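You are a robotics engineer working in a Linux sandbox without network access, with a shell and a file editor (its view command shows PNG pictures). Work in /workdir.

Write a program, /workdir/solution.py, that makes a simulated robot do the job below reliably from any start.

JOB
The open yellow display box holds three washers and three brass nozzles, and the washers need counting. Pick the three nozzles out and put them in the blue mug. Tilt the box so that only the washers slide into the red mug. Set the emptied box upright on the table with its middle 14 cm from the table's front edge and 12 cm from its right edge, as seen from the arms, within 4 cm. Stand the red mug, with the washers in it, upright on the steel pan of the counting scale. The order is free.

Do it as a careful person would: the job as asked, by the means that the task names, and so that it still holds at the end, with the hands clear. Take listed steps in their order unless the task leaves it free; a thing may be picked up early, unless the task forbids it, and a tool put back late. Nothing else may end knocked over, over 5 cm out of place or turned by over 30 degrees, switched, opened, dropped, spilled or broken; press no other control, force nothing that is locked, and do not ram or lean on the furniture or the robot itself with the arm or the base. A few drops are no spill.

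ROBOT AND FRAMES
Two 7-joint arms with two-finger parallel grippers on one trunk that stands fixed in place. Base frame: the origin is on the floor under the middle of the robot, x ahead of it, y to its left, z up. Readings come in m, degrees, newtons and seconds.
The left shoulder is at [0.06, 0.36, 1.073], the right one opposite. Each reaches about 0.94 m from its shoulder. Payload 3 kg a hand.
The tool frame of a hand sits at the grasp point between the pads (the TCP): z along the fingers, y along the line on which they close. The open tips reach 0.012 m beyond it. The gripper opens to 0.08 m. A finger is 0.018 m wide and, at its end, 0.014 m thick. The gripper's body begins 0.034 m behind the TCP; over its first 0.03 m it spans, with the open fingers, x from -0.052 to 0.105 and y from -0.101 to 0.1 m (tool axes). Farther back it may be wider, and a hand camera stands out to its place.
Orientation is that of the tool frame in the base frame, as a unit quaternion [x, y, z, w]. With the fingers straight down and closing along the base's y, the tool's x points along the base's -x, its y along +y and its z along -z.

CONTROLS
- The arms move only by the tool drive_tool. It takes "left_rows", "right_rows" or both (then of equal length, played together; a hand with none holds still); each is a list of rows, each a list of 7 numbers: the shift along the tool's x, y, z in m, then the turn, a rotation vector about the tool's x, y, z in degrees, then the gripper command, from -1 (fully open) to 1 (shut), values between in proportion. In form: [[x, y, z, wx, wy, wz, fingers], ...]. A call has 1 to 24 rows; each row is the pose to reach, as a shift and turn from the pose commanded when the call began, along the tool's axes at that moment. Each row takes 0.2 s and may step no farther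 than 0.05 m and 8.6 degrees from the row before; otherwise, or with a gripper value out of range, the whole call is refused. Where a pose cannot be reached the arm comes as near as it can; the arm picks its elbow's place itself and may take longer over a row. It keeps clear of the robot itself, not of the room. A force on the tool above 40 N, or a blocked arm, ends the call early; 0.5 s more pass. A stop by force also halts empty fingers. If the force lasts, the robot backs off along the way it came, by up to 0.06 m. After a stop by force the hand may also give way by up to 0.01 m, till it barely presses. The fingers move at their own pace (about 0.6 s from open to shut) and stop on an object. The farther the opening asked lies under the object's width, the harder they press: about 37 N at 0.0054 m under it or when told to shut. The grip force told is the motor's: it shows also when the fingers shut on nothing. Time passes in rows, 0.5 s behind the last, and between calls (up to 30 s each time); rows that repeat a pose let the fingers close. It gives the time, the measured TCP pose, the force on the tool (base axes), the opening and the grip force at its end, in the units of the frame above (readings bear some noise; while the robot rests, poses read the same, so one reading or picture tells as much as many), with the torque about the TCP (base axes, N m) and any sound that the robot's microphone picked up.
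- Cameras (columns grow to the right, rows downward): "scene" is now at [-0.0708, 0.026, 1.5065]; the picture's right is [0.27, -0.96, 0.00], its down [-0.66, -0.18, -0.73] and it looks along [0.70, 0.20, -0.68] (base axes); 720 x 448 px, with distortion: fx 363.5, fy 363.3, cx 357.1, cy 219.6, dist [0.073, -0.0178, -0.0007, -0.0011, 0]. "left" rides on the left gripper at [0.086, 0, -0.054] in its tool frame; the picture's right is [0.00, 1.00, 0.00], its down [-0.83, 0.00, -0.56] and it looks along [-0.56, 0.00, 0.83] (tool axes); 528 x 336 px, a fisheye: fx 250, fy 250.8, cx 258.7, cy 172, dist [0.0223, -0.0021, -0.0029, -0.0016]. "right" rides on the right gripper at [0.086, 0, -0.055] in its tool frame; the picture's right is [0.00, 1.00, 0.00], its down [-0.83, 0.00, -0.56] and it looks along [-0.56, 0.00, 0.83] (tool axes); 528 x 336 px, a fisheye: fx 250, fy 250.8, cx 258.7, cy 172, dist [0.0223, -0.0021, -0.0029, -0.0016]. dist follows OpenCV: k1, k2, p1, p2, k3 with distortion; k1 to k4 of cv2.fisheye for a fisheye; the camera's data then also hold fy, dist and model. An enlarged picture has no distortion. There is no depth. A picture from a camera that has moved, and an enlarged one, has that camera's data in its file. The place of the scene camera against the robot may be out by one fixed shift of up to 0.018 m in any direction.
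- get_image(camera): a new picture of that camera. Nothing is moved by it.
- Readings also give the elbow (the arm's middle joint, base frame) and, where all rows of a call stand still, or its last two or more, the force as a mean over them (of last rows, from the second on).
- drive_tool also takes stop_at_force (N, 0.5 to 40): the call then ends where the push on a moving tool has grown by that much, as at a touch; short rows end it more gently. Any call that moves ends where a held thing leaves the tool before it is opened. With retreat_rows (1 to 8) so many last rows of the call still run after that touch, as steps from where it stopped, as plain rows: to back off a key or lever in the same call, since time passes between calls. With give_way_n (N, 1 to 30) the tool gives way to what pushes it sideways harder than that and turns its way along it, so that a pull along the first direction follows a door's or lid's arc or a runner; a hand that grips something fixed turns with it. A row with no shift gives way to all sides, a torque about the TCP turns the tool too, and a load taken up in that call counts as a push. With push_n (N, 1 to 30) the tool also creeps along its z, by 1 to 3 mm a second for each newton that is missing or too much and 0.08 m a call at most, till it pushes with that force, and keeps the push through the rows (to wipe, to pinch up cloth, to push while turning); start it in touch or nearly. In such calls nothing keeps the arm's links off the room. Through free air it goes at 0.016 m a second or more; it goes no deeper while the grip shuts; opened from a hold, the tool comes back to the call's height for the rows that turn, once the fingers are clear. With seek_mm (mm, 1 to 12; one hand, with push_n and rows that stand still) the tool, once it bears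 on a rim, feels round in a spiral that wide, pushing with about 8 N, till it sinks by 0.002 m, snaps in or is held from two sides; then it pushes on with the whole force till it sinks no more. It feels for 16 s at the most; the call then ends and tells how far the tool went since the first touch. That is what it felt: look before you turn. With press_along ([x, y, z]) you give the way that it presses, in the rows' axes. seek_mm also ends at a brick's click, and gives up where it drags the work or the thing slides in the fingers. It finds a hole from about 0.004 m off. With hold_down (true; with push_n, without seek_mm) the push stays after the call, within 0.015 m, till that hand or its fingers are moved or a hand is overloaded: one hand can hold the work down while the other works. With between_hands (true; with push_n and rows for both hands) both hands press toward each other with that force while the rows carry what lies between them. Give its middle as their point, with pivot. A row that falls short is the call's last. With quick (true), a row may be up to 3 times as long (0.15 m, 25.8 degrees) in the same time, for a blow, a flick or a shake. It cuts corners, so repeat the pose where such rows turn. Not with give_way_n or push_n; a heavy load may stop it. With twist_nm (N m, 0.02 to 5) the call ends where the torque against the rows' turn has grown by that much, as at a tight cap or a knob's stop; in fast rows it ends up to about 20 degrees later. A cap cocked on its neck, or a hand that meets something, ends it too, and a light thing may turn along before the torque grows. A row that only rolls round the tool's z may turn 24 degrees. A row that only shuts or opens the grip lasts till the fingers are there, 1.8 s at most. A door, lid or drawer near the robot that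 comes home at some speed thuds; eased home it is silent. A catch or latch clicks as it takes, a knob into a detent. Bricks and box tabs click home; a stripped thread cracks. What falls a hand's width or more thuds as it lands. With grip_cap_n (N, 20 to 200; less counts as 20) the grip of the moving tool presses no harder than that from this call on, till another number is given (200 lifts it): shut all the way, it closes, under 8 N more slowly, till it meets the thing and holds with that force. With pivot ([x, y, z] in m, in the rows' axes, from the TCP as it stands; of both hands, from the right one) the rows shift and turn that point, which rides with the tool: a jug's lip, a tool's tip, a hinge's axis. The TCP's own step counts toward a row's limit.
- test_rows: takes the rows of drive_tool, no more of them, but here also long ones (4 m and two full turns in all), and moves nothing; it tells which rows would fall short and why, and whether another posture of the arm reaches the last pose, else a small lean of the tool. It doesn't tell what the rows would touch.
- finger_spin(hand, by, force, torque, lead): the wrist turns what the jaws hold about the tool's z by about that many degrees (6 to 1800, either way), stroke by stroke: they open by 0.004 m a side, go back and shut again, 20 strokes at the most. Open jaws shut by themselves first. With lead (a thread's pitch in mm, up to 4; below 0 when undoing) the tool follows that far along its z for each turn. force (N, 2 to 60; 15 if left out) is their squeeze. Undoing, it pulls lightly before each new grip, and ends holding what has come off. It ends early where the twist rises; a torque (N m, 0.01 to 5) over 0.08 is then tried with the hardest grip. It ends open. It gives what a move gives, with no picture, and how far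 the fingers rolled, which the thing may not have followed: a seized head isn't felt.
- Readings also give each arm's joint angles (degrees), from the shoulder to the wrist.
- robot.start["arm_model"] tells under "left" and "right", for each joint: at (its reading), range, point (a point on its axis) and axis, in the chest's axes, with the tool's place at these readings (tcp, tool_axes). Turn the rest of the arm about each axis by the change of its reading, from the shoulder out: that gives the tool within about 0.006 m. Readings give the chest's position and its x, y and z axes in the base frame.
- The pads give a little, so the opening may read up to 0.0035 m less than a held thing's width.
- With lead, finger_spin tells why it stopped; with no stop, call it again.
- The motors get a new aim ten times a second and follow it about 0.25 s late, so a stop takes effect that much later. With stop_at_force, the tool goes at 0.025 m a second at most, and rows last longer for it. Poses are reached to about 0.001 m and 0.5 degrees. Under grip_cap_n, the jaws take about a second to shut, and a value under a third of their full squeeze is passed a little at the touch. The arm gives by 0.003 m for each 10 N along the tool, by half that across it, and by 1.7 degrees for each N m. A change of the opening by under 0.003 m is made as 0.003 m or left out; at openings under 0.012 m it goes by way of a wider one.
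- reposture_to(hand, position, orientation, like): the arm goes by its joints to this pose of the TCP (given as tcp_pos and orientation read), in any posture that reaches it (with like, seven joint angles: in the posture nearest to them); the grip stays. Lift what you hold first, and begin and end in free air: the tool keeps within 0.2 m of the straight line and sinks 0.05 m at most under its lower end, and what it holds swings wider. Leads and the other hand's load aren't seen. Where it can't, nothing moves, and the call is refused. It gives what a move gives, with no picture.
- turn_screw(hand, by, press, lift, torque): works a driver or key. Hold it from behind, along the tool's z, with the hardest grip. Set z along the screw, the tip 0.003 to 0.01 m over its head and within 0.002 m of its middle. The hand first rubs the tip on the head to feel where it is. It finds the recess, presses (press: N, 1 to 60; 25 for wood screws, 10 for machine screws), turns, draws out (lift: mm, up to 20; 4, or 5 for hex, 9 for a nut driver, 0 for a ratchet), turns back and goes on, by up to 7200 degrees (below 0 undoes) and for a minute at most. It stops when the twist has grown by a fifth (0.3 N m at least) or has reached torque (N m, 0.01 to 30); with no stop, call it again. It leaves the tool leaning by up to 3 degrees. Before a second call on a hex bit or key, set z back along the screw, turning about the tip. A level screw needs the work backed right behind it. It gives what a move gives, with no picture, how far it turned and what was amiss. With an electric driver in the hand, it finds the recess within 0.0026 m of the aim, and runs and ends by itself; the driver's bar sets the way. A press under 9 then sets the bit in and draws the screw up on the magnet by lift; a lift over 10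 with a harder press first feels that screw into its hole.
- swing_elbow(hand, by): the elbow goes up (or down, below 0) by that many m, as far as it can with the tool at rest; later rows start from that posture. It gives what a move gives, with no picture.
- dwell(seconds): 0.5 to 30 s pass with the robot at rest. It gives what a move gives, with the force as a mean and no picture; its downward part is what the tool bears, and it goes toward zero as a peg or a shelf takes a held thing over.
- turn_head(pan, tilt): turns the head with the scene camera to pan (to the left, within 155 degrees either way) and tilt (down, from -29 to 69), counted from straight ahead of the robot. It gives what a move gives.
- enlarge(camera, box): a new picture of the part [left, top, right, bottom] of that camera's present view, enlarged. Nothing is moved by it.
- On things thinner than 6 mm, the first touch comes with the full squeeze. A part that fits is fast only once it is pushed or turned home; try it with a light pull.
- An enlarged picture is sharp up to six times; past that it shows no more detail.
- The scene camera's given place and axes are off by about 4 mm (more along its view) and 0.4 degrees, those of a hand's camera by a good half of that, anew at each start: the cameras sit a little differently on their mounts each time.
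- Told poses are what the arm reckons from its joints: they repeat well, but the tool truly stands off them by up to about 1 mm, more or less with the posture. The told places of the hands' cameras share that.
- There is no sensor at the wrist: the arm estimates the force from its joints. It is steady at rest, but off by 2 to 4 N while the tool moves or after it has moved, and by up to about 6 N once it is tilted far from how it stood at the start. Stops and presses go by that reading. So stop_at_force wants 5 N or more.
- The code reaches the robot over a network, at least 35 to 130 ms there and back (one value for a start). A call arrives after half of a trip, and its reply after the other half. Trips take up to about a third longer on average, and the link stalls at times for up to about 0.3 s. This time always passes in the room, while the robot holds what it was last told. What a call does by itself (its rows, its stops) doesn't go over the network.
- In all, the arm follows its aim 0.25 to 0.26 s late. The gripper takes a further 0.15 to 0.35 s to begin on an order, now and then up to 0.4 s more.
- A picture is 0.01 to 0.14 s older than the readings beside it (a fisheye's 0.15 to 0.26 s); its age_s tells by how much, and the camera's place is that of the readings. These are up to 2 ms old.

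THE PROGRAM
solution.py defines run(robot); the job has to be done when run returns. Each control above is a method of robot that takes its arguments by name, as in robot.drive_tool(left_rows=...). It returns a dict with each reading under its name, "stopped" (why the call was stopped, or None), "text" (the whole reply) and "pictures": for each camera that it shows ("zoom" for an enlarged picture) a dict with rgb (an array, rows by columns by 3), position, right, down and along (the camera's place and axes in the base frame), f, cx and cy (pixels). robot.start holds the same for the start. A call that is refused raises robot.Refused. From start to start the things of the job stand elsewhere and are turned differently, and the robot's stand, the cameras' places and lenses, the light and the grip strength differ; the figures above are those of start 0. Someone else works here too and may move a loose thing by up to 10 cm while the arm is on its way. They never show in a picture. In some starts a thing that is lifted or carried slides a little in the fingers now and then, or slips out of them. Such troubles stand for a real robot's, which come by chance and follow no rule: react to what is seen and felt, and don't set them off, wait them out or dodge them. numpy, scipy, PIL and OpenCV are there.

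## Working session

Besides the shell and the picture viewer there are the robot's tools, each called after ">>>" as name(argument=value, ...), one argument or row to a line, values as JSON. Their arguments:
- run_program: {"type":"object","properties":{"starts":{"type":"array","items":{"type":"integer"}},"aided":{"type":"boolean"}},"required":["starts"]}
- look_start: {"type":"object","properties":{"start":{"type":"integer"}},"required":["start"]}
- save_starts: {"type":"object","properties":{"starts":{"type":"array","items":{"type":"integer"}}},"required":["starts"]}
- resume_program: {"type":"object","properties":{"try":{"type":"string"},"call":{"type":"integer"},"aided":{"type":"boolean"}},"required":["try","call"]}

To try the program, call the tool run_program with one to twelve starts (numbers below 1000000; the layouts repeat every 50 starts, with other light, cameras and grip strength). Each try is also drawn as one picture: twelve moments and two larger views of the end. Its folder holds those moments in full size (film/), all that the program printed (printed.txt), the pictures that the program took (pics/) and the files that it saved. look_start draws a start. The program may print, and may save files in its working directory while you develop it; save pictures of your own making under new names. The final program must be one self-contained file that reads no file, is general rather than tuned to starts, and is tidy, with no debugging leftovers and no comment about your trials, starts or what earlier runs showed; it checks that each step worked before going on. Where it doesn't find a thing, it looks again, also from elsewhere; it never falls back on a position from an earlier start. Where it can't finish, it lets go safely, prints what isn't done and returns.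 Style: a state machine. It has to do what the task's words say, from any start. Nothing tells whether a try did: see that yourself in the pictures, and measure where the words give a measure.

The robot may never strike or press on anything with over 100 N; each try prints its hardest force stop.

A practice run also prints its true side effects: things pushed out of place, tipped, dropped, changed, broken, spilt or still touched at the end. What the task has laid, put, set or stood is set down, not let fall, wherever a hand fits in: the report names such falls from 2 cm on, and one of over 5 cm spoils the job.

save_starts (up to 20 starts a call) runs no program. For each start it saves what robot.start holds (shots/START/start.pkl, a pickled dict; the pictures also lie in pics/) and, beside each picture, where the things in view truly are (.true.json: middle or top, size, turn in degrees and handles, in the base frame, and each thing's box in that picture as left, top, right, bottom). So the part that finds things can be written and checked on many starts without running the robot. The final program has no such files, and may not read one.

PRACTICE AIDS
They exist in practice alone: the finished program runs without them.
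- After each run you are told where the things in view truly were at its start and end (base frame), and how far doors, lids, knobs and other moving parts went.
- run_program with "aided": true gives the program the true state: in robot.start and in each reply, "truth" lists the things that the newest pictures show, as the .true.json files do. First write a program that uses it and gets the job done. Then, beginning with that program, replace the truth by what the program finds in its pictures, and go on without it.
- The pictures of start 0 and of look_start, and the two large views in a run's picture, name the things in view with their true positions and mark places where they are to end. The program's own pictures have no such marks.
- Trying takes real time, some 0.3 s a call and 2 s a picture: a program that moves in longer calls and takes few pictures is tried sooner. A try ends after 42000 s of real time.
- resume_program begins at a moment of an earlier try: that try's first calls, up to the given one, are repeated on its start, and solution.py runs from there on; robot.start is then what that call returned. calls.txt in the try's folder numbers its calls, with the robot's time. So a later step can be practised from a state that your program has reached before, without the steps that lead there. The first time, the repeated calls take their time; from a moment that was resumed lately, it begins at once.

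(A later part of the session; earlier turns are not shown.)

>>> run_program(
  starts=[52,54,56,58,60,63,65,67],
)

```text
start 52: the program ran to its end; ended at 524 s after 221 calls; force stops 0; side effects: none; picture: runs/036_start52/film.png
truly, at the start (base frame, m): glue nozzle middle [0.725, -0.12, 0.766], turned 90.0 degrees; enamel mug middle [0.594, 0.418, 0.78], turned 74.0 degrees; glue nozzle middle [0.735, -0.16, 0.766], turned 90.0 degrees; glue nozzle middle [0.725, -0.2, 0.766], turned 90.0 degrees; display box middle [0.73, -0.16, 0.765], turned -90.0 degrees; enamel mug middle [0.564, 0.178, 0.78], turned 95.0 degrees; washer middle [0.765, -0.2, 0.745], turned 90.0 degrees; washer middle [0.695, -0.16, 0.745], turned 90.0 degrees; washer middle [0.765, -0.12, 0.745], turned 90.0 degrees; packing table middle [0.85, 0.52, 0.37], turned 90.0 degrees; scale pan top [0.825, 0.14, 0.82], turned -90.0 degrees; counting scale article dial middle [0.67, 0.245, 0.801], turned to 0.0 degrees (shut 0.0, open 120.0); counting scale tare button middle [0.654, 0.14, 0.796], slid to -0.0 (shut 0.0, open 0.004)
truly, at the end (base frame, m): enamel mug middle [0.594, 0.417, 0.78], turned 74.0 degrees; glue nozzle middle [0.596, 0.42, 0.766], turned -94.0 degrees; display box middle [0.489, -0.178, 0.765], turned -90.0 degrees; enamel mug middle [0.817, 0.153, 0.86], turned 99.0 degrees; packing table middle [0.85, 0.52, 0.37], turned 90.0 degrees; scale pan top [0.825, 0.14, 0.819], turned -90.0 degrees
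truly, parts that move: counting scale article dial turns from 0 (shut) to 120 (open) degrees: 0 at the start, 0 to 0 on the way, 0 at the end; counting scale tare button slides from 0 (shut) to 4 (open) mm: -0 at the start, -0 to -0 on the way, -0 at the end; counting scale power switch turns from 0 (shut) to 56 (open) degrees: -0 at the start, -0 to -0 on the way, -0 at the end; counting scale pan slides from 0 (shut) to 16 (open) mm: 1.5 at the start, 1.5 to 3.8 on the way, 2.3 at the end; bag sealer time dial turns from 0 (shut) to 140 (open) degrees: 0 at the start, 0 to 0 on the way, 0 at the end
   note 42 99.2 ['stopped in row 6 (left hand): the held thing left the tool; the commanded pose is now the measured one']
carry_nozzle: the left hand lost what it held
   note 85 201.7 ['heard: thud', 'stopped in row 6 (left hand): the held thing left the tool; the commanded pose is now the measured one']
carry_nozzle: the left hand lost what it held
   note 176 417.0 ['heard: thud, thud']
The job is done.

start 54: the program ran to its end; ended at 411 s after 172 calls; force stops 0; side effects: none; picture: runs/036_start54/film.png
truly, at the start (base frame, m): glue nozzle middle [0.775, -0.12, 0.766], turned 90.0 degrees; enamel mug middle [0.493, 0.358, 0.78], turned -90.0 degrees; glue nozzle middle [0.785, -0.16, 0.766], turned 90.0 degrees; glue nozzle middle [0.775, -0.2, 0.766], turned 90.0 degrees; display box middle [0.78, -0.16, 0.765], turned -90.0 degrees; enamel mug middle [0.626, 0.062, 0.78], turned 81.0 degrees; packing table middle [0.9, 0.52, 0.37], turned 90.0 degrees; scale pan top [0.875, 0.14, 0.82], turned -90.0 degrees; counting scale article dial middle [0.72, 0.245, 0.801], turned to 0.0 degrees (shut 0.0, open 120.0); counting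 scale tare button middle [0.704, 0.14, 0.796], slid to -0.0 (shut 0.0, open 0.004)
truly, at the end (base frame, m): enamel mug middle [0.493, 0.358, 0.78], turned -90.0 degrees; glue nozzle middle [0.498, 0.394, 0.766], turned -123.0 degrees; display box middle [0.542, -0.179, 0.765], turned -90.0 degrees; enamel mug middle [0.868, 0.162, 0.86], turned 68.0 degrees; packing table middle [0.9, 0.52, 0.37], turned 90.0 degrees; scale pan top [0.875, 0.14, 0.819], turned -90.0 degrees
truly, parts that move: counting scale article dial turns from 0 (shut) to 120 (open) degrees: 0 at the start, 0 to 0 on the way, 0 at the end; counting scale tare button slides from 0 (shut) to 4 (open) mm: -0 at the start, -0 to -0 on the way, -0 at the end; counting scale power switch turns from 0 (shut) to 56 (open) degrees: -0 at the start, -0 to -0 on the way, -0 at the end; counting scale pan slides from 0 (shut) to 16 (open) mm: 1.5 at the start, 1.5 to 4.1 on the way, 2.3 at the end; bag sealer time dial turns from 0 (shut) to 140 (open) degrees: 0 at the start, 0 to 0 on the way, 0 at the end
   note 128 304.6 ['heard: thud']
The job is done.

start 56: the program ran to its end; ended at 425 s after 171 calls; force stops 0; side effects: none; picture: runs/036_start56/film.png
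truly, at the start (base frame, m): glue nozzle middle [0.675, -0.12, 0.766], turned 90.0 degrees; enamel mug middle [0.431, 0.254, 0.78], turned -90.0 degrees; glue nozzle middle [0.685, -0.16, 0.766], turned 90.0 degrees; glue nozzle middle [0.675, -0.2, 0.766], turned 90.0 degrees; display box middle [0.68, -0.16, 0.765], turned -90.0 degrees; enamel mug middle [0.497, 0.046, 0.78], turned -131.0 degrees; washer middle [0.715, -0.2, 0.745], turned 90.0 degrees; washer middle [0.645, -0.16, 0.745], turned 90.0 degrees; washer middle [0.715, -0.12, 0.745], turned 90.0 degrees; packing table middle [0.8, 0.52, 0.37], turned 90.0 degrees; scale pan top [0.775, 0.14, 0.82], turned -90.0 degrees; counting scale tare button middle [0.604, 0.14, 0.796], slid to -0.0 (shut 0.0, open 0.004); counting scale article dial middle [0.62, 0.245, 0.801], turned to 0.0 degrees (shut 0.0, open 120.0); counting scale power switch middle [0.59, 0.025, 0.804], turned to -0.0 degrees (shut 0.0, open 56.0); counting scale pan middle [0.775, 0.14, 0.819], slid to 0.0015 (shut 0.0, open 0.016)
truly, at the end (base frame, m): enamel mug middle [0.431, 0.253, 0.78], turned -90.0 degrees; glue nozzle middle [0.444, 0.248, 0.766], turned 116.0 degrees; glue nozzle middle [0.437, 0.279, 0.766], turned -119.0 degrees; display box middle [0.446, -0.179, 0.765], turned -90.0 degrees; enamel mug middle [0.78, 0.139, 0.86], turned -59.0 degrees; packing table middle [0.8, 0.52, 0.37], turned 90.0 degrees; scale pan top [0.775, 0.14, 0.819], turned -90.0 degrees; bag sealer time dial middle [0.675, 0.665, 0.791], turned to 0.0 degrees (shut 0.0, open 140.0)
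truly, parts that move: counting scale tare button slides from 0 (shut) to 4 (open) mm: -0 at the start, -0 to -0 on the way, -0 at the end; counting scale article dial turns from 0 (shut) to 120 (open) degrees: 0 at the start, 0 to 0 on the way, 0 at the end; counting scale power switch turns from 0 (shut) to 56 (open) degrees: -0 at the start, -0 to -0 on the way, -0 at the end; counting scale pan slides from 0 (shut) to 16 (open) mm: 1.5 at the start, 1.5 to 4.1 on the way, 2.3 at the end; bag sealer time dial turns from 0 (shut) to 140 (open) degrees: 0 at the start, 0 to 0 on the way, 0 at the end
The job is done.

start 58: the program ran to its end; ended at 416 s after 172 calls; force stops 0; side effects: none; picture: runs/036_start58/film.png
truly, at the start (base frame, m): glue nozzle middle [0.725, -0.07, 0.766], turned 90.0 degrees; enamel mug middle [0.438, 0.227, 0.78], turned -156.0 degrees; glue nozzle middle [0.735, -0.11, 0.766], turned 90.0 degrees; glue nozzle middle [0.725, -0.15, 0.766], turned 90.0 degrees; display box middle [0.73, -0.11, 0.765], turned -90.0 degrees; enamel mug middle [0.581, 0.048, 0.78], turned 83.0 degrees; washer middle [0.765, -0.15, 0.745], turned 90.0 degrees; washer middle [0.695, -0.11, 0.745], turned 90.0 degrees; washer middle [0.765, -0.07, 0.745], turned 90.0 degrees; packing table middle [0.85, 0.57, 0.37], turned 90.0 degrees; scale pan top [0.825, 0.19, 0.82], turned -90.0 degrees; counting scale article dial middle [0.67, 0.295, 0.801], turned to 0.0 degrees (shut 0.0, open 120.0); counting scale tare button middle [0.654, 0.19, 0.796], slid to -0.0 (shut 0.0, open 0.004); counting scale power switch middle [0.64, 0.075, 0.804], turned to -0.0 degrees (shut 0.0, open 56.0); counting scale pan middle [0.825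, 0.19, 0.819], slid to 0.0015 (shut 0.0, open 0.016)
truly, at the end (base frame, m): enamel mug middle [0.438, 0.227, 0.78], turned -156.0 degrees; glue nozzle middle [0.463, 0.221, 0.766], turned 153.0 degrees; glue nozzle middle [0.458, 0.246, 0.766], turned 63.0 degrees; display box middle [0.485, -0.124, 0.765], turned -88.0 degrees; enamel mug middle [0.831, 0.21, 0.86], turned 76.0 degrees; packing table middle [0.85, 0.57, 0.37], turned 90.0 degrees; scale pan top [0.825, 0.19, 0.819], turned -90.0 degrees
truly, parts that move: counting scale article dial turns from 0 (shut) to 120 (open) degrees: 0 at the start, 0 to 0 on the way, 0 at the end; counting scale tare button slides from 0 (shut) to 4 (open) mm: -0 at the start, -0 to -0 on the way, -0 at the end; counting scale power switch turns from 0 (shut) to 56 (open) degrees: -0 at the start, -0 to -0 on the way, -0 at the end; counting scale pan slides from 0 (shut) to 16 (open) mm: 1.5 at the start, 1.5 to 4 on the way, 2.3 at the end
   note 127 305.9 ['heard: thud']
The job is done.

start 60: the program ran to its end; ended at 436 s after 174 calls; force stops 0; side effects: none; picture: runs/036_start60/film.png
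truly, at the start (base frame, m): glue nozzle middle [0.725, -0.12, 0.766], turned 90.0 degrees; enamel mug middle [0.518, 0.364, 0.78], turned 101.0 degrees; glue nozzle middle [0.735, -0.16, 0.766], turned 90.0 degrees; glue nozzle middle [0.725, -0.2, 0.766], turned 90.0 degrees; display box middle [0.73, -0.16, 0.765], turned -90.0 degrees; enamel mug middle [0.407, 0.192, 0.78], turned -84.0 degrees; washer middle [0.765, -0.2, 0.745], turned 90.0 degrees; washer middle [0.695, -0.16, 0.745], turned 90.0 degrees; washer middle [0.765, -0.12, 0.745], turned 90.0 degrees; packing table middle [0.85, 0.52, 0.37], turned 90.0 degrees; scale pan top [0.825, 0.14, 0.82], turned -90.0 degrees; counting scale article dial middle [0.67, 0.245, 0.801], turned to 0.0 degrees (shut 0.0, open 120.0); counting scale tare button middle [0.654, 0.14, 0.796], slid to -0.0 (shut 0.0, open 0.004); counting scale power switch middle [0.64, 0.025, 0.804], turned to -0.0 degrees (shut 0.0, open 56.0); counting scale pan middle [0.825, 0.14, 0.819], slid to 0.0015 (shut 0.0, open 0.016); glue stick middle [0.9, 0.37, 0.792], turned -117.0 degrees
truly, at the end (base frame, m): enamel mug middle [0.518, 0.364, 0.78], turned 101.0 degrees; glue nozzle middle [0.526, 0.356, 0.766], turned -119.0 degrees; display box middle [0.489, -0.178, 0.765], turned -90.0 degrees; enamel mug middle [0.829, 0.158, 0.86], turned 76.0 degrees; packing table middle [0.85, 0.52, 0.37], turned 90.0 degrees; scale pan top [0.825, 0.14, 0.819], turned -90.0 degrees
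truly, parts that move: counting scale article dial turns from 0 (shut) to 120 (open) degrees: 0 at the start, 0 to 0 on the way, 0 at the end; counting scale tare button slides from 0 (shut) to 4 (open) mm: -0 at the start, -0 to -0 on the way, -0 at the end; counting scale power switch turns from 0 (shut) to 56 (open) degrees: -0 at the start, -0 to -0 on the way, -0 at the end; counting scale pan slides from 0 (shut) to 16 (open) mm: 1.5 at the start, 1.5 to 4.1 on the way, 2.3 at the end; bag sealer time dial turns from 0 (shut) to 140 (open) degrees: 0 at the start, 0 to 0 on the way, 0 at the end
   note 128 314.2 ['heard: thud']
The job is done.

start 63: the program ran to its end; ended at 529 s after 225 calls; force stops 0; side effects: none; picture: runs/036_start63/film.png
truly, at the start (base frame, m): glue nozzle middle [0.675, -0.12, 0.766], turned 90.0 degrees; enamel mug middle [0.44, 0.423, 0.78], turned -70.0 degrees; glue nozzle middle [0.685, -0.16, 0.766], turned 90.0 degrees; glue nozzle middle [0.675, -0.2, 0.766], turned 90.0 degrees; display box middle [0.68, -0.16, 0.765], turned -90.0 degrees; enamel mug middle [0.419, 0.121, 0.78], turned 18.0 degrees; washer middle [0.715, -0.2, 0.745], turned 90.0 degrees; washer middle [0.645, -0.16, 0.745], turned 90.0 degrees; washer middle [0.715, -0.12, 0.745], turned 90.0 degrees; packing table middle [0.8, 0.52, 0.37], turned 90.0 degrees; scale pan top [0.775, 0.14, 0.82], turned -90.0 degrees; counting scale article dial middle [0.62, 0.245, 0.801], turned to 0.0 degrees (shut 0.0, open 120.0); counting scale tare button middle [0.604, 0.14, 0.796], slid to -0.0 (shut 0.0, open 0.004); counting scale power switch middle [0.59, 0.025, 0.804], turned to -0.0 degrees (shut 0.0, open 56.0);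 counting scale pan middle [0.775, 0.14, 0.819], slid to 0.0015 (shut 0.0, open 0.016)
truly, at the end (base frame, m): enamel mug middle [0.44, 0.423, 0.78], turned -70.0 degrees; glue nozzle middle [0.448, 0.452, 0.766], turned -124.0 degrees; display box middle [0.438, -0.175, 0.765], turned -90.0 degrees; enamel mug middle [0.762, 0.129, 0.86], turned -133.0 degrees; packing table middle [0.8, 0.52, 0.37], turned 90.0 degrees; scale pan top [0.775, 0.14, 0.819], turned -90.0 degrees; bag sealer time dial middle [0.675, 0.665, 0.791], turned to 0.0 degrees (shut 0.0, open 140.0)
truly, parts that move: counting scale article dial turns from 0 (shut) to 120 (open) degrees: 0 at the start, 0 to 0 on the way, 0 at the end; counting scale tare button slides from 0 (shut) to 4 (open) mm: -0 at the start, -0 to -0 on the way, -0 at the end; counting scale power switch turns from 0 (shut) to 56 (open) degrees: -0 at the start, -0 to -0 on the way, -0 at the end; counting scale pan slides from 0 (shut) to 16 (open) mm: 1.5 at the start, 1.5 to 4.1 on the way, 2.3 at the end; bag sealer time dial turns from 0 (shut) to 140 (open) degrees: 0 at the start, 0 to 0 on the way, 0 at the end; bag sealer arm turns from 0 (shut) to 20 (open) degrees: -0 at the start, -0 to -0 on the way, -0 at the end
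   note 90 220.5 ['stopped in row 4 (left hand): the held thing left the tool; the commanded pose is now the measured one']
carry_nozzle: the left hand lost what it held
All steps are done. Only 2 of the washers can be told apart in the red mug, but none shows in the box or on the table.

start 65: the program ran to its end; ended at 569 s after 254 calls; force stops 0; side effects: none; picture: runs/036_start65/film.png
truly, at the start (base frame, m): glue nozzle middle [0.675, -0.17, 0.766], turned 90.0 degrees; enamel mug middle [0.489, 0.254, 0.78], turned -130.0 degrees; glue nozzle middle [0.685, -0.21, 0.766], turned 90.0 degrees; glue nozzle middle [0.675, -0.25, 0.766], turned 90.0 degrees; display box middle [0.68, -0.21, 0.765], turned -90.0 degrees; enamel mug middle [0.512, 0.043, 0.78], turned -75.0 degrees; washer middle [0.715, -0.25, 0.745], turned 90.0 degrees; washer middle [0.645, -0.21, 0.745], turned 90.0 degrees; washer middle [0.715, -0.17, 0.745], turned 90.0 degrees; packing table middle [0.8, 0.47, 0.37], turned 90.0 degrees; scale pan top [0.775, 0.09, 0.82], turned -90.0 degrees; counting scale article dial middle [0.62, 0.195, 0.801], turned to 0.0 degrees (shut 0.0, open 120.0); counting scale tare button middle [0.604, 0.09, 0.796], slid to -0.0 (shut 0.0, open 0.004); counting scale pan middle [0.775, 0.09, 0.819], slid to 0.0015 (shut 0.0, open 0.016); counting scale power switch middle [0.59, -0.025, 0.804], turned to -0.0 degrees (shut 0.0, open 56.0); glue stick middle [0.85, 0.32, 0.792], turned -117.0 degrees
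truly, at the end (base frame, m): glue nozzle middle [0.508, 0.253, 0.766], turned 142.0 degrees; enamel mug middle [0.489, 0.253, 0.78], turned -130.0 degrees; glue nozzle middle [0.51, 0.278, 0.766], turned -118.0 degrees; display box middle [0.443, -0.224, 0.765], turned -90.0 degrees; enamel mug middle [0.791, 0.092, 0.86], turned -7.0 degrees; packing table middle [0.8, 0.47, 0.37], turned 90.0 degrees; scale pan top [0.775, 0.09, 0.819], turned -90.0 degrees; bag sealer time dial middle [0.675, 0.615, 0.791], turned to 0.0 degrees (shut 0.0, open 140.0)
truly, parts that move: counting scale article dial turns from 0 (shut) to 120 (open) degrees: 0 at the start, 0 to 0 on the way, 0 at the end; counting scale tare button slides from 0 (shut) to 4 (open) mm: -0 at the start, -0 to -0 on the way, -0 at the end; counting scale pan slides from 0 (shut) to 16 (open) mm: 1.5 at the start, 1.5 to 3.6 on the way, 2.2 at the end; counting scale power switch turns from 0 (shut) to 56 (open) degrees: -0 at the start, -0 to -0 on the way, -0 at the end; bag sealer time dial turns from 0 (shut) to 140 (open) degrees: 0 at the start, 0 to 0 on the way, 0 at the end; bag sealer arm turns from 0 (shut) to 20 (open) degrees: -0 at the start, -0 to -0 on the way, -0 at the end
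   note 119 287.6 ['heard: thud']
   note 127 309.2 ['heard: thud, thud']
   note 184 429.7 ['stopped in row 6 (left hand): the held thing left the tool; the commanded pose is now the measured one']
carry_mug: the left hand lost what it held
All steps are done. Only 2 of the washers can be told apart in the red mug, but none shows in the box or on the table.

start 67: the program ran to its end; ended at 473 s after 202 calls; force stops 0; side effects: none; picture: runs/036_start67/film.png
truly, at the start (base frame, m): glue nozzle middle [0.775, -0.17, 0.766], turned 90.0 degrees; enamel mug middle [0.461, 0.305, 0.78], turned -12.0 degrees; glue nozzle middle [0.785, -0.21, 0.766], turned 90.0 degrees; glue nozzle middle [0.775, -0.25, 0.766], turned 90.0 degrees; display box middle [0.78, -0.21, 0.765], turned -90.0 degrees; enamel mug middle [0.496, 0.114, 0.78], turned -144.0 degrees; washer middle [0.815, -0.25, 0.745], turned 90.0 degrees; washer middle [0.745, -0.21, 0.745], turned 90.0 degrees; washer middle [0.815, -0.17, 0.745], turned 90.0 degrees; packing table middle [0.9, 0.47, 0.37], turned 90.0 degrees; scale pan top [0.875, 0.09, 0.82], turned -90.0 degrees; counting scale article dial middle [0.72, 0.195, 0.801], turned to 0.0 degrees (shut 0.0, open 120.0); counting scale tare button middle [0.704, 0.09, 0.796], slid to -0.0 (shut 0.0, open 0.004); counting scale power switch middle [0.69, -0.025, 0.804], turned to -0.0 degrees (shut 0.0, open 56.0)
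truly, at the end (base frame, m): enamel mug middle [0.461, 0.305, 0.78], turned -11.0 degrees; glue nozzle middle [0.452, 0.322, 0.766], turned -117.0 degrees; display box middle [0.543, -0.227, 0.765], turned -90.0 degrees; enamel mug middle [0.845, 0.092, 0.86], turned -146.0 degrees; packing table middle [0.9, 0.47, 0.37], turned 90.0 degrees; scale pan top [0.875, 0.09, 0.819], turned -90.0 degrees
truly, parts that move: counting scale article dial turns from 0 (shut) to 120 (open) degrees: 0 at the start, 0 to 0 on the way, 0 at the end; counting scale tare button slides from 0 (shut) to 4 (open) mm: -0 at the start, -0 to -0 on the way, -0 at the end; counting scale power switch turns from 0 (shut) to 56 (open) degrees: -0 at the start, -0 to -0 on the way, -0 at the end; counting scale pan slides from 0 (shut) to 16 (open) mm: 1.5 at the start, 1.5 to 3.9 on the way, 2.3 at the end; bag sealer time dial turns from 0 (shut) to 140 (open) degrees: 0 at the start, 0 to 0 on the way, 0 at the end; bag sealer arm turns from 0 (shut) to 20 (open) degrees: -0 at the start, -0 to -0 on the way, -0 at the end
   note 127 298.9 ['heard: thud']
All steps are done. Only 2 of the washers can be told apart in the red mug, but none shows in the box or on the table.
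```

```bash
cd /workdir && ls runs | tail -20 && ls runs/036_start65 && cat runs/036_start65/states.txt | head -80
```

```text
031_start64
032_start64
033_start64
034_start64
035_start51
035_start55
035_start59
035_start62
035_start66
035_start70
035_start76
035_start80
036_start52
036_start54
036_start56
036_start58
036_start60
036_start63
036_start65
036_start67
calls.txt
film
film.png
log.pkl
pics
printed.txt
solution.py
states.txt
2:survey 10:inspect_box=3 17:fetch_box 28:inspect_box=3 36:pick_nozzle 42:carry_nozzle 45:lower_nozzle 49:count_nozzles=1,0.10 53:inspect_box=2 60:pick_nozzle 66:carry_nozzle 69:lower_nozzle 73:count_nozzles=2,0.20 78:inspect_box=1 85:pick_nozzle 91:carry_nozzle 95:lower_nozzle 99:count_nozzles=3,0.30 103:inspect_box=0 110:bring_box_to_mug 121:empty_box 129:set_box_down 137:inspect_box=0 144:check_washers 148:seek_washers 176:carry_mug 185:recover 189:survey 189:inspect_box=0 197:check_washers 203:seek_washers 231:carry_mug 247:inspect_box=0
```

```bash
cd /workdir && cat src/f_job.py
```

```text
# ---------------------------------------------------------------- the job

class Job:
    """The state machine. A state is a method that does one step, checks it and returns the next state.

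    inspect_box is the hub: it chooses each step from what it sees. A setback in any state leads
    to recover, and from there by way of survey back to the hub.
    """
    MOST_STATES, MOST_SETBACKS, MOST_SEARCHES, MOST_POURS = 200, 15, 3, 3
    LEFT_REACH = 0.79

    # The hand that looks, with the place, yaw and lean of its tool, for as long as things are missing.
    LOOKOUTS = [("right", (0.5, -0.2), 0, 15), ("left", (0.5, 0.25), 0, 15), ("left", (0.68, 0.17), 0, 5),
                ("left", (0.6, 0.12), 0, 5), ("left", (0.55, 0.45), -30, 20), ("left", (0.45, 0.05), -60, 20),
                ("right", (0.68, -0.2), 0, 15), ("right", (0.42, -0.3), 30, 25), ("left", (0.72, 0.3), -45, 10),
                ("right", (0.62, -0.05), 60, 15)]

    def __init__(self, robot):
        self.robot = robot
        readings = robot.dwell(seconds=0.5)
        self.left, self.right = Arm(robot, "left", readings), Arm(robot, "right", readings)
        self.scene = Scene()
        self.setbacks = self.searches = self.pours = 0
        self.nozzles, self.hexagon, self.under_way = [], None, False
        self.delivered, self.brass = 0, 0.0
        self.failed_grips = []
        self.pour, self.strays, self.washers_seen = None, [], 0
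        self.box_set_down = False

    def run(self):
        state = self.survey
        for _ in range(self.MOST_STATES):
            try:
                state = state()
            except (Setback, self.robot.Refused) as trouble:
                print(f"{state.__name__}: {trouble}")
                self.setbacks += 1
                state = self.recover if self.setbacks < self.MOST_SETBACKS else None
            if state is None:
                break
        self.finish()

    # States: getting the picture

    def survey(self):
        for hand, place, yaw, lean in self.LOOKOUTS:
            if self.scene.missing():
                arm = self.use(self.left if hand == "left" else self.right)
                arm.go_to_look(tool_pose(at_height(place, TABLE_Z + 0.34 + 0.02 * (self.setbacks % 3)), yaw, lean))
                self.scene.add_missing(arm.picture())
        if self.scene.missing():
            raise Setback("not found: " + ", ".join(self.scene.missing()))
        return self.count_nozzles if self.under_way else self.inspect_box

    def inspect_box(self):
        scene = self.scene
        arm = self.use(self.nearer_arm())
        close_ups = self.look_into_box(arm)
        self.nozzles = nozzles_in_box(close_ups, scene["box"]) if self.delivered < COUNT else []
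        washers = self.pours == 0 or any(washers_in_box(close_up, scene["box"]) for close_up in close_ups)
        to_pour = washers and self.pours < self.MOST_POURS and not scene.mug_on_pan()
        if washers:
            self.washers_seen = 0
        if arm is self.right and (self.nozzles or to_pour):
            return self.fetch_box
        if self.nozzles:
            return self.pick_nozzle
        if self.delivered < COUNT and self.searches < self.MOST_SEARCHES:
            return self.seek_nozzle
        if to_pour:
            return self.bring_box_to_mug
        if not scene.mug_on_pan():
            return self.carry_mug if washers else self.check_washers
        return None if scene.box_on_mark() and self.box_set_down else self.put_box_on_mark

    def recover(self):
        for arm in (self.left, self.right):
            if arm.holding:
                arm.put_back()
            elif arm.opening == 0:
                arm.release(0.008)
            arm.park()
        return self.survey

    # States: the box

    def fetch_box(self):
        self.shift_box(self.right, self.scene.box_spot(0.14, self.left, self.LEFT_REACH - 0.06))
        return self.inspect_box

    def put_box_on_mark(self):
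        arm = self.use(self.nearer_arm())
        spot = self.scene.box_spot(0.01, arm, self.LEFT_REACH)
        if level_distance(spot.point, self.scene.mark()) > 0.02:
            self.look_at(self.use(self.left), "blue mug", 0.15, 10)
            raise Setback("there is no room for the box on its mark")
        self.shift_box(arm, spot)
        return self.inspect_box

    # States: the nozzles

    def pick_nozzle(self):
        arm = self.use(self.left)
        tool, nozzle = self.plan_pick(arm)
        if tool is None:
            return self.drag_nozzle
        self.hover_over_nozzle(arm, nozzle, tool)
        self.take(arm, tool, 0.004, 0.025)
        self.hexagon, self.under_way = tool.inverse().place(nozzle.hexagon + NOZZLE_HEX / 2 * UP), True
        return self.carry_nozzle

    def drag_nozzle(self):
        """Draws a nozzle that the fingers cannot get round into the open, under the fingertips."""
        arm, nozzle = self.left, self.nozzles[self.setbacks % len(self.nozzles)]
        tools, stroke = nozzle_drags(nozzle, self.around(nozzle))
        tool = next((tool for tool in tools if arm.ease(arm.route(tool)) > 10), None)
        if tool is None:
            raise Setback("a nozzle lies out of reach")
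        self.hover_over_nozzle(arm, nozzle, tool)
        arm.open(0.0)
        if arm.feel(tool.shifted(-0.012 * UP)):
            arm.draw(stroke)
        self.failed_grips.clear()
        raise Setback("a nozzle could not be gripped where it was and had to be drawn out")

    def carry_nozzle(self):
        arm, scene = self.left, self.scene
        mug = scene["blue mug"]
        above = mug.rim + 0.06 * UP
        lifted = Pose(at_height(arm.pose.point, above[2]), arm.pose.axes)
        goal = arm.easiest(tool_pose(above, tool.yaw + 180) for tool in self.releases())
        if goal is None:
            raise Setback("the blue mug is out of reach")

        def danger(ground):
            off_edges = scene["table's corner"].inverse().place(ground)[:, :2].min(axis=1)
            off_corners = np.linalg.norm(np.abs(scene["box"].inverse().place(ground)[:, :2]) - BOX_HALF, axis=1)
            gaps = [distances(ground, scene["red mug"].solids()), off_edges, off_corners,
                    scale_solid(scene["pan"]).distance(ground)]
            return np.array([2, 2, 1, 1]) @ np.maximum(1 - np.array(gaps) / 0.06, 0) ** 2
        arm.follow(arm.line(arm.pose, lifted, 0.7) + bowed(arm.line(lifted, goal, 0.6), danger))
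        return self.carry_nozzle if self.recheck(arm, "blue mug") > 0.015 else self.lower_nozzle

    def lower_nozzle(self):
        arm = self.left
        rim = self.scene["blue mug"].rim[2]
        for tool in self.releases():
            above = Pose(at_height(tool.point, rim + 0.05), tool.axes)
            if arm.ease(arm.through([above, tool])) < 5:
                continue
            arm.move(above, 0.6)
            if not arm.feel(tool) or arm.pose.point[2] < rim - 0.008:
                arm.release(0.006)
                return self.count_nozzles
            arm.move(above, 0.6)
        raise Setback("the nozzle does not go down into the blue mug")

    def count_nozzles(self):
        arm = self.use(self.left)
        wide = self.look_at(arm, "blue mug", 0.15, 5)
        mug = self.scene["blue mug"]
        brass = brass_in(arm.close_up(wide, circle(mug.rim, MUG_RADIUS)), mug)
        self.delivered += brass > self.brass + 0.05
        self.brass, self.under_way = brass, False
        return self.inspect_box

    def seek_nozzle(self):
        arm, scene = self.use(self.left), self.scene
        start, end = scene["box"].point, scene["blue mug"].point
        for place in arm.drops + [start + share * (end - start) for share in (0.15, 0.5, 0.9)]:
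            self.nozzles = self.look_for_nozzles(arm, place)
            if self.nozzles:
                self.nozzles = self.look_for_nozzles(arm, self.nozzles[0].foot)
            if self.nozzles:
                return self.pick_nozzle
        self.searches += 1
        return self.count_nozzles

    # States: the washers

    def bring_box_to_mug(self):
        arm = self.use(self.left)
        self.look_at(arm, "red mug", 0.17, 10)
        pour = self.pour = self.plan_pour(arm)
        self.take_box(arm, pour.grip)
        path = pour.approach(self.scene["box"]) + pour.tilting(pour.READY, pour.BRINK, 4)
        arm.follow(arm.line(arm.pose, path[0], 0.5) + path[1:])
        return self.empty_box

    def empty_box(self):
        if self.watch_red_mug() > 0.015:
            raise Setback("the red mug has been moved")
        self.left.follow(self.pour.tilting(self.pour.BRINK, self.pour.EMPTY, 1.5))
        self.pours += 1
        self.robot.dwell(seconds=1)
        return self.set_box_down

    def set_box_down(self):
        arm, pour = self.use(self.left), self.pour
        for spot in (self.scene.box_spot(0.02, arm, self.LEFT_REACH), self.scene["box"]):
            path = pour.tilting(pour.EMPTY, pour.READY, 5) + pour.approach(spot)[::-1]
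            if arm.ease(path + arm.line(path[-1], spot @ pour.grip.tool)) > 5:
                break
        arm.follow(path)
        self.leave_box(arm, pour.grip, spot)
        return self.inspect_box

    def check_washers(self):
        arm = self.use(self.left)
        wide = self.look_at(arm, "red mug", 0.15, 5)
        mug = self.scene["red mug"]
        self.washers_seen = len(washers_in_mug(arm.close_up(wide, circle(mug.rim, MUG_RADIUS)), mug))
        self.strays = []
        return self.seek_washers if self.washers_seen < COUNT else self.carry_mug

    def seek_washers(self):
        """Washers can cover each other in the mug, so the table has to tell whether one is missing."""
        arm, scene = self.left, self.scene
        front = scene["table's corner"].place(grid((0.14,), np.linspace(0.12, 0.84, 5), (0,)))
        views = [(scene["red mug"].point, turn) for turn in self.turns()]
        views += [(place, 0) for place in (scene["box"].point, scene["blue mug"].point, *front)]
        for place, turn in views:
            goal = arm.viewpoint(place, 0.24, 5, turn)
            if goal is not None and self.washers_seen + len(self.strays) < COUNT:
                arm.go_to_look(goal)
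                close_up = arm.close_up(arm.picture(), circle(place, 0.15))
                found = washers_on_table(close_up, place, scene.solids(), scene["pan"])
                self.strays += [new for new in found if all(level_distance(new, old) > 0.012 for old in self.strays)]
        return self.return_washers if self.strays and self.pours < self.MOST_POURS else self.carry_mug

    def return_washers(self):
        """Puts the washers that missed the mug back into the box, to be poured again."""
        arm, box, left_over = self.left, self.scene["box"], list(self.strays)
        goal = arm.easiest(tool_pose(box.point + 0.027 * UP, box.yaw + turn) for turn in (0, 180, 90, 270))
        while goal is not None and (tool := self.plan_washer_pick(arm, left_over)) is not None:
            arm.open(WIDE_OPENING)
            arm.go(tool.shifted(0.03 * UP))
            self.take(arm, tool, 0.012, 0.028)
            arm.go(goal, 0.6)
            arm.release(0.008)
            left_over = [place for place in left_over if level_distance(place, tool.point) > WASHER_RADIUS]
        return self.inspect_box if len(left_over) < len(self.strays) else self.carry_mug

    def carry_mug(self):
        arm, scene = self.use(self.left), self.scene
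        for turn in (0, -90, -160):
            self.look_at(arm, "red mug", 0.17, 10, turn)
            if scene["red mug"].handle is not None:
                break
        else:
            raise Setback("the red mug's handle does not show")
        grip, end = self.plan_mug_carry(arm)
        arm.open(GRIP_OPENING)
        arm.go(grip.shifted(scene["red mug"].point + 0.07 * UP))
        if self.recheck(arm, "red mug") > 0.015:
            raise Setback("the red mug has been moved")
        self.take(arm, grip.shifted(scene["red mug"].point), 0.002, 0.009)
        above = (end @ grip).shifted(0.025 * UP)
        arm.follow(arm.through([Pose(at_height(arm.pose.point, above.point[2]), grip.axes), above], 0.5))
        arm.set_down(end @ grip)
        scene.seen["red mug"] = Mug(end.point)
        self.look_at(arm, "red mug", 0.15, 35)
        if not scene.mug_on_pan():
            raise Setback("the red mug does not stand on the pan")
        return self.inspect_box

    def finish(self):
        for arm in (self.left, self.right):
            with suppress(Setback, self.robot.Refused):
                if arm.holding:
                    arm.put_back()
            with suppress(Setback, self.robot.Refused):
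                if arm.holding:
                    arm.feel(Pose(at_height(arm.pose.point, TABLE_Z), arm.pose.axes))
                if arm.opening == 0:
                    arm.release()
                arm.park()
        checks = {"three nozzles in the blue mug": self.delivered >= COUNT,
                  "the washers in the red mug": self.washers_seen and not self.strays,
                  "the box on its mark": self.scene.box_on_mark(),
                  "the red mug on the scale's pan": self.scene.mug_on_pan()}
        undone = [what for what, done in checks.items() if not done]
        if undone:
            print("Not done: " + "; ".join(undone))
        elif self.washers_seen < COUNT:
            print(f"All steps are done. Only {self.washers_seen} of the washers can be told apart in the red mug, "
                  "but none shows in the box or on the table.")
        else:
            print("The job is done.")

    # Looking

    def use(self, arm):
        """Takes the other arm out of this one's way."""
        (self.right if arm is self.left else self.left).park()
        return arm

    def nearer_arm(self):
        near = level_distance(self.scene["box"].point, self.left.shoulder) < self.LEFT_REACH
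        return self.left if near else self.right

    def turns(self):
        """Two sides to look from, which change after each setback and each fruitless search."""
        return np.array([-60, -165]) + 45 * ((self.setbacks + self.searches) % 3)

    def look_at(self, arm, name, height, slant, turn=0):
        """A picture aimed at the thing's rim, from higher up and other sides if it does not show at first."""
        for higher, aside in ((0, 0), (0, 0), (0.1, 0), (0.1, -70), (0, 0)):
            thing = self.scene[name]
            rim = thing.point + (BOX_HEIGHT if name == "box" else MUG_HEIGHT) * UP
            arm.aim(rim, height + higher, slant, turn + aside)
            picture = arm.picture()
            moved = self.scene.update(name, picture)
            if moved is not None and moved < 0.03 and not higher:
                return picture
        return self.scene.lose(name)

    def recheck(self, arm, name):
        """Tells how far the thing has moved, as seen from where the hand hovers or else from higher up."""
        for _ in range(3):
            moved = self.scene.update(name, arm.picture())
            if moved is not None:
                return moved
            arm.move(arm.pose.shifted(0.04 * UP))
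        raise Setback(f"the {name} does not show under the hand")

    def look_into_box(self, arm):
        """Close-ups of the box from two sides. Where it shows in both also tells how the camera sits."""
        scene, wides, close_ups = self.scene, [], []
        for turn in self.turns():
            wides.append(self.look_at(arm, "box", 0.2, 20, turn))
            close_ups.append(arm.close_up(wides[-1], scene["box"].place(BOX_POINTS)))
        shift = camera_shift(wides, scene["box"])
        if shift is None or np.linalg.norm(arm.camera_shift + shift) > 0.016:
            raise Setback("the box does not show at the same place from two sides")
        arm.camera_shift += shift
        for picture in wides + close_ups:
            picture.position += picture.tool.axes @ shift
        for wide in wides:
            scene.update("box", wide)
            for mug in MUGS:
                scene.update(mug, wide, least=0.03)
        return close_ups

    def look_for_nozzles(self, arm, place):
        """The nozzles on the table around the place, as seen from two sides."""
        close_ups = []
        for turn in self.turns():
            arm.aim(place, 0.24, 15, turn)
            close_ups.append(arm.close_up(arm.picture(), circle(place, 0.15)))
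            close_ups[-1].hide(self.scene["box"].place(1.04 * BOX_POINTS))
        return nozzles_on_table(close_ups, place, self.scene.solids())

    def watch_red_mug(self):
        """Tells how far the red mug has moved, as the free hand sees it from the side."""
        arm, rim = self.right, self.scene["red mug"].rim
        for yaws in ((105, 90, 120), (75, 60, 135)):
            goal = arm.easiest(view_pose(rim, yaw, 0.37, slant) for slant in (52, 56) for yaw in yaws)
            if goal is not None:
                arm.go_to_look(goal)
                moved = self.scene.update("red mug", arm.close_up(arm.picture(), circle(rim, 0.15)), least=0.015)
                if moved is not None:
                    return moved
        return 0.0

    # Choosing and taking grips

    def merit(self, tool, solids, enough, hand=OPEN_HAND):
        """Millimetres of room for the open hand, as far as they count; less for a grip that has failed."""
        failed = sum(1 + (np.linalg.norm(tool.axes - other.axes) < 0.5)
                     for other in self.failed_grips if np.linalg.norm(tool.point - other.point) < 0.015)
        return 1000 * min(clearance(tool.place(hand), solids), enough) - 5 * failed

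    def around(self, nozzle):
        return self.scene.solids() + [solid for other in self.nozzles if other is not nozzle for solid in other.solids()]

    def plan_pick(self, arm):
        """The best grip that has room for the fingers, and its nozzle; None twice if there is none."""
        options = [(cost, tool, nozzle) for nozzle in self.nozzles for cost, tool in nozzle_grips(nozzle)]
        best, best_merit = (None, None), -np.inf
        for cost, tool, nozzle in sorted(options, key=lambda option: option[0]):
            if 12 - cost <= best_merit:
                break
            room = self.merit(tool, self.around(nozzle), 0.012)
            if room > 2.5 and room - cost > best_merit and arm.ease(arm.route(tool)) > 10:
                best, best_merit = (tool, nozzle), room - cost
        return best

    def plan_washer_pick(self, arm, places):
        """A grip on one of the washers at these places that has room for the fingers, or None."""
        for place in places:
            solids = self.scene.solids() + [Solid(other + WASHER_THICK * UP, (0, 0), 0, WASHER_RADIUS)
                                            for other in places if other is not place]
            tool = arm.easiest(tool for tool in washer_grips(place) if self.merit(tool, solids, 0.012, WIDE_HAND) > 3)
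            if tool is not None:
                return tool
        return None

    def hover_over_nozzle(self, arm, nozzle, tool):
        arm.open(GRIP_OPENING)
        arm.go(Pose(at_height(tool.point, TABLE_Z + 0.11), tool.axes))
        if nozzle.foot[2] > TABLE_Z and self.recheck(arm, "box") > 0.007:
            raise Setback("the box has been moved")

    def take(self, arm, tool, thinnest, thickest):
        self.failed_grips.append(tool)
        arm.take(tool, thinnest, thickest)
        self.failed_grips.pop()

    def take_box(self, arm, grip):
        planned = self.scene["box"]
        arm.open(GRIP_OPENING)
        arm.go((planned @ grip.tool).shifted(0.07 * UP))
        if self.recheck(arm, "box") > 0.012 or abs(self.scene["box"].yaw - planned.yaw) > 8:
            raise Setback("the box has been moved")
        tool = self.scene["box"] @ grip.tool
        arm.move(tool.shifted(0.045 * UP), 0.6)
        self.take(arm, tool, 0.001, 0.006)
        self.box_set_down = False

    def leave_box(self, arm, grip, spot):
        self.scene.seen["box"] = spot
        arm.set_down(spot @ grip.tool)
        self.box_set_down = True

    def shift_box(self, arm, spot):
        """Carries the box level to the spot: just above the table, or over the mugs where one is near the way."""
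        box, solids = self.scene["box"], self.scene.solids(but="box")
        contents = [solid for nozzle in self.nozzles for solid in nozzle.solids()]
        way = np.linspace(box.place(BOX_POINTS), spot.place(BOX_POINTS), 12)
        lift = 0.015 if clearance(way, solids) > min(0.025, clearance(way[0], solids) - 0.003) else MUG_HEIGHT + 0.025

        def path(grip):
            return [(place @ grip.tool).shifted(lift * UP) for place in (box, spot)]

        def merit(grip):
            start, end = box @ grip.tool, spot @ grip.tool
            ease = arm.ease(arm.route(start) + arm.through(path(grip) + [end], start=start))
            return (min(self.merit(start, solids, 0.03), self.merit(end, solids, 0.03)) + min(ease, 30)
                    + 3 * self.merit(start, solids + contents, 0.01) - 100 * np.hypot(*grip.tool.point[:2]))
        grip = max(wall_grips((0, 1, -1), 0), key=merit)
        self.take_box(arm, grip)
        box = self.scene["box"]
        arm.follow(arm.through(path(grip), 0.5))
        self.leave_box(arm, grip, spot)

    def releases(self):
        return nozzle_releases(self.scene["blue mug"], -self.hexagon[0], -60 - 120 * self.delivered)

    def plan_pour(self, arm):
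        """The grip and the way to pour that leave the most room to the hand and to the arm's joints."""
        box, mug, solids = self.scene["box"], self.scene["red mug"], self.scene.solids(but="box")
        best, best_merit = None, -np.inf
        for grip in wall_grips((1,), -15):
            tool = box @ grip.tool
            angles, ease = arm.linkage.follow(arm.angles, arm.route(tool) + arm.line(tool, tool.shifted(0.1 * UP)))
            if angles is None or clearance(tool.place(OPEN_HAND), solids) < 0.005:
                continue
            for turn in (-90, -105, -75, -120, -60, 90, 105, 75, 120):
                pour = Pour(grip, mug, arm.outward(mug.point) + turn)
                path = pour.approach(box)[::2] + pour.tilting(pour.READY, pour.EMPTY, 6)
                room = min(clearance(pose.place(HAND_POINTS), solids) for pose in path[::2])
                merit = (min(ease, arm.linkage.follow(angles, path)[1], 40) + self.merit(tool, solids, min(room, 0.025))
                         - 0.03 * abs(wrapped(pour.yaw - box.yaw)) - 10 * (turn > 0))
                if merit > best_merit and room > 0:
                    best, best_merit = pour, merit
        if best is None:
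            raise Setback("the box cannot be tilted over the red mug from where it stands")
        return best

    def plan_mug_carry(self, arm):
        """A grip on the red mug, and the place on the pan that the arm reaches with it."""
        mug, pan, solids = self.scene["red mug"], self.scene["pan"], self.scene.solids(but="red mug")
        near_side = arm.outward(pan.point) + 180

        def merit(grip):
            tool = grip.shifted(mug.point)
            return (self.merit(tool, solids, 0.03) + min(arm.ease(arm.route(tool)), 30)
                    - 0.05 * abs(wrapped(bearing(grip.point) - near_side)) - 0.05 * abs(wrapped(tool.yaw - 90)))
        for enough, grip in product((10, 2), sorted(rim_grips(mug), key=merit, reverse=True)[:8]):
            lifted = grip.shifted(at_height(mug.point, PAN_Z + 0.025))
            angles, _ = arm.linkage.follow(arm.angles, arm.route(lifted))
            for back, turn in product((0, 0.015, 0.03), (0, 30, -30, 60, -60)):
                end = upright(pan.point + back * heading(near_side), near_side + turn - bearing(grip.point))
                path = arm.through([(end @ grip).shifted(z * UP) for z in (0.025, 0, 0.05)], start=lifted)
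                if angles is not None and arm.linkage.follow(angles, path)[1] > enough:
                    return grip, end
        raise Setback("the red mug cannot be carried to the pan")


def run(robot):
    Job(robot).run()
```

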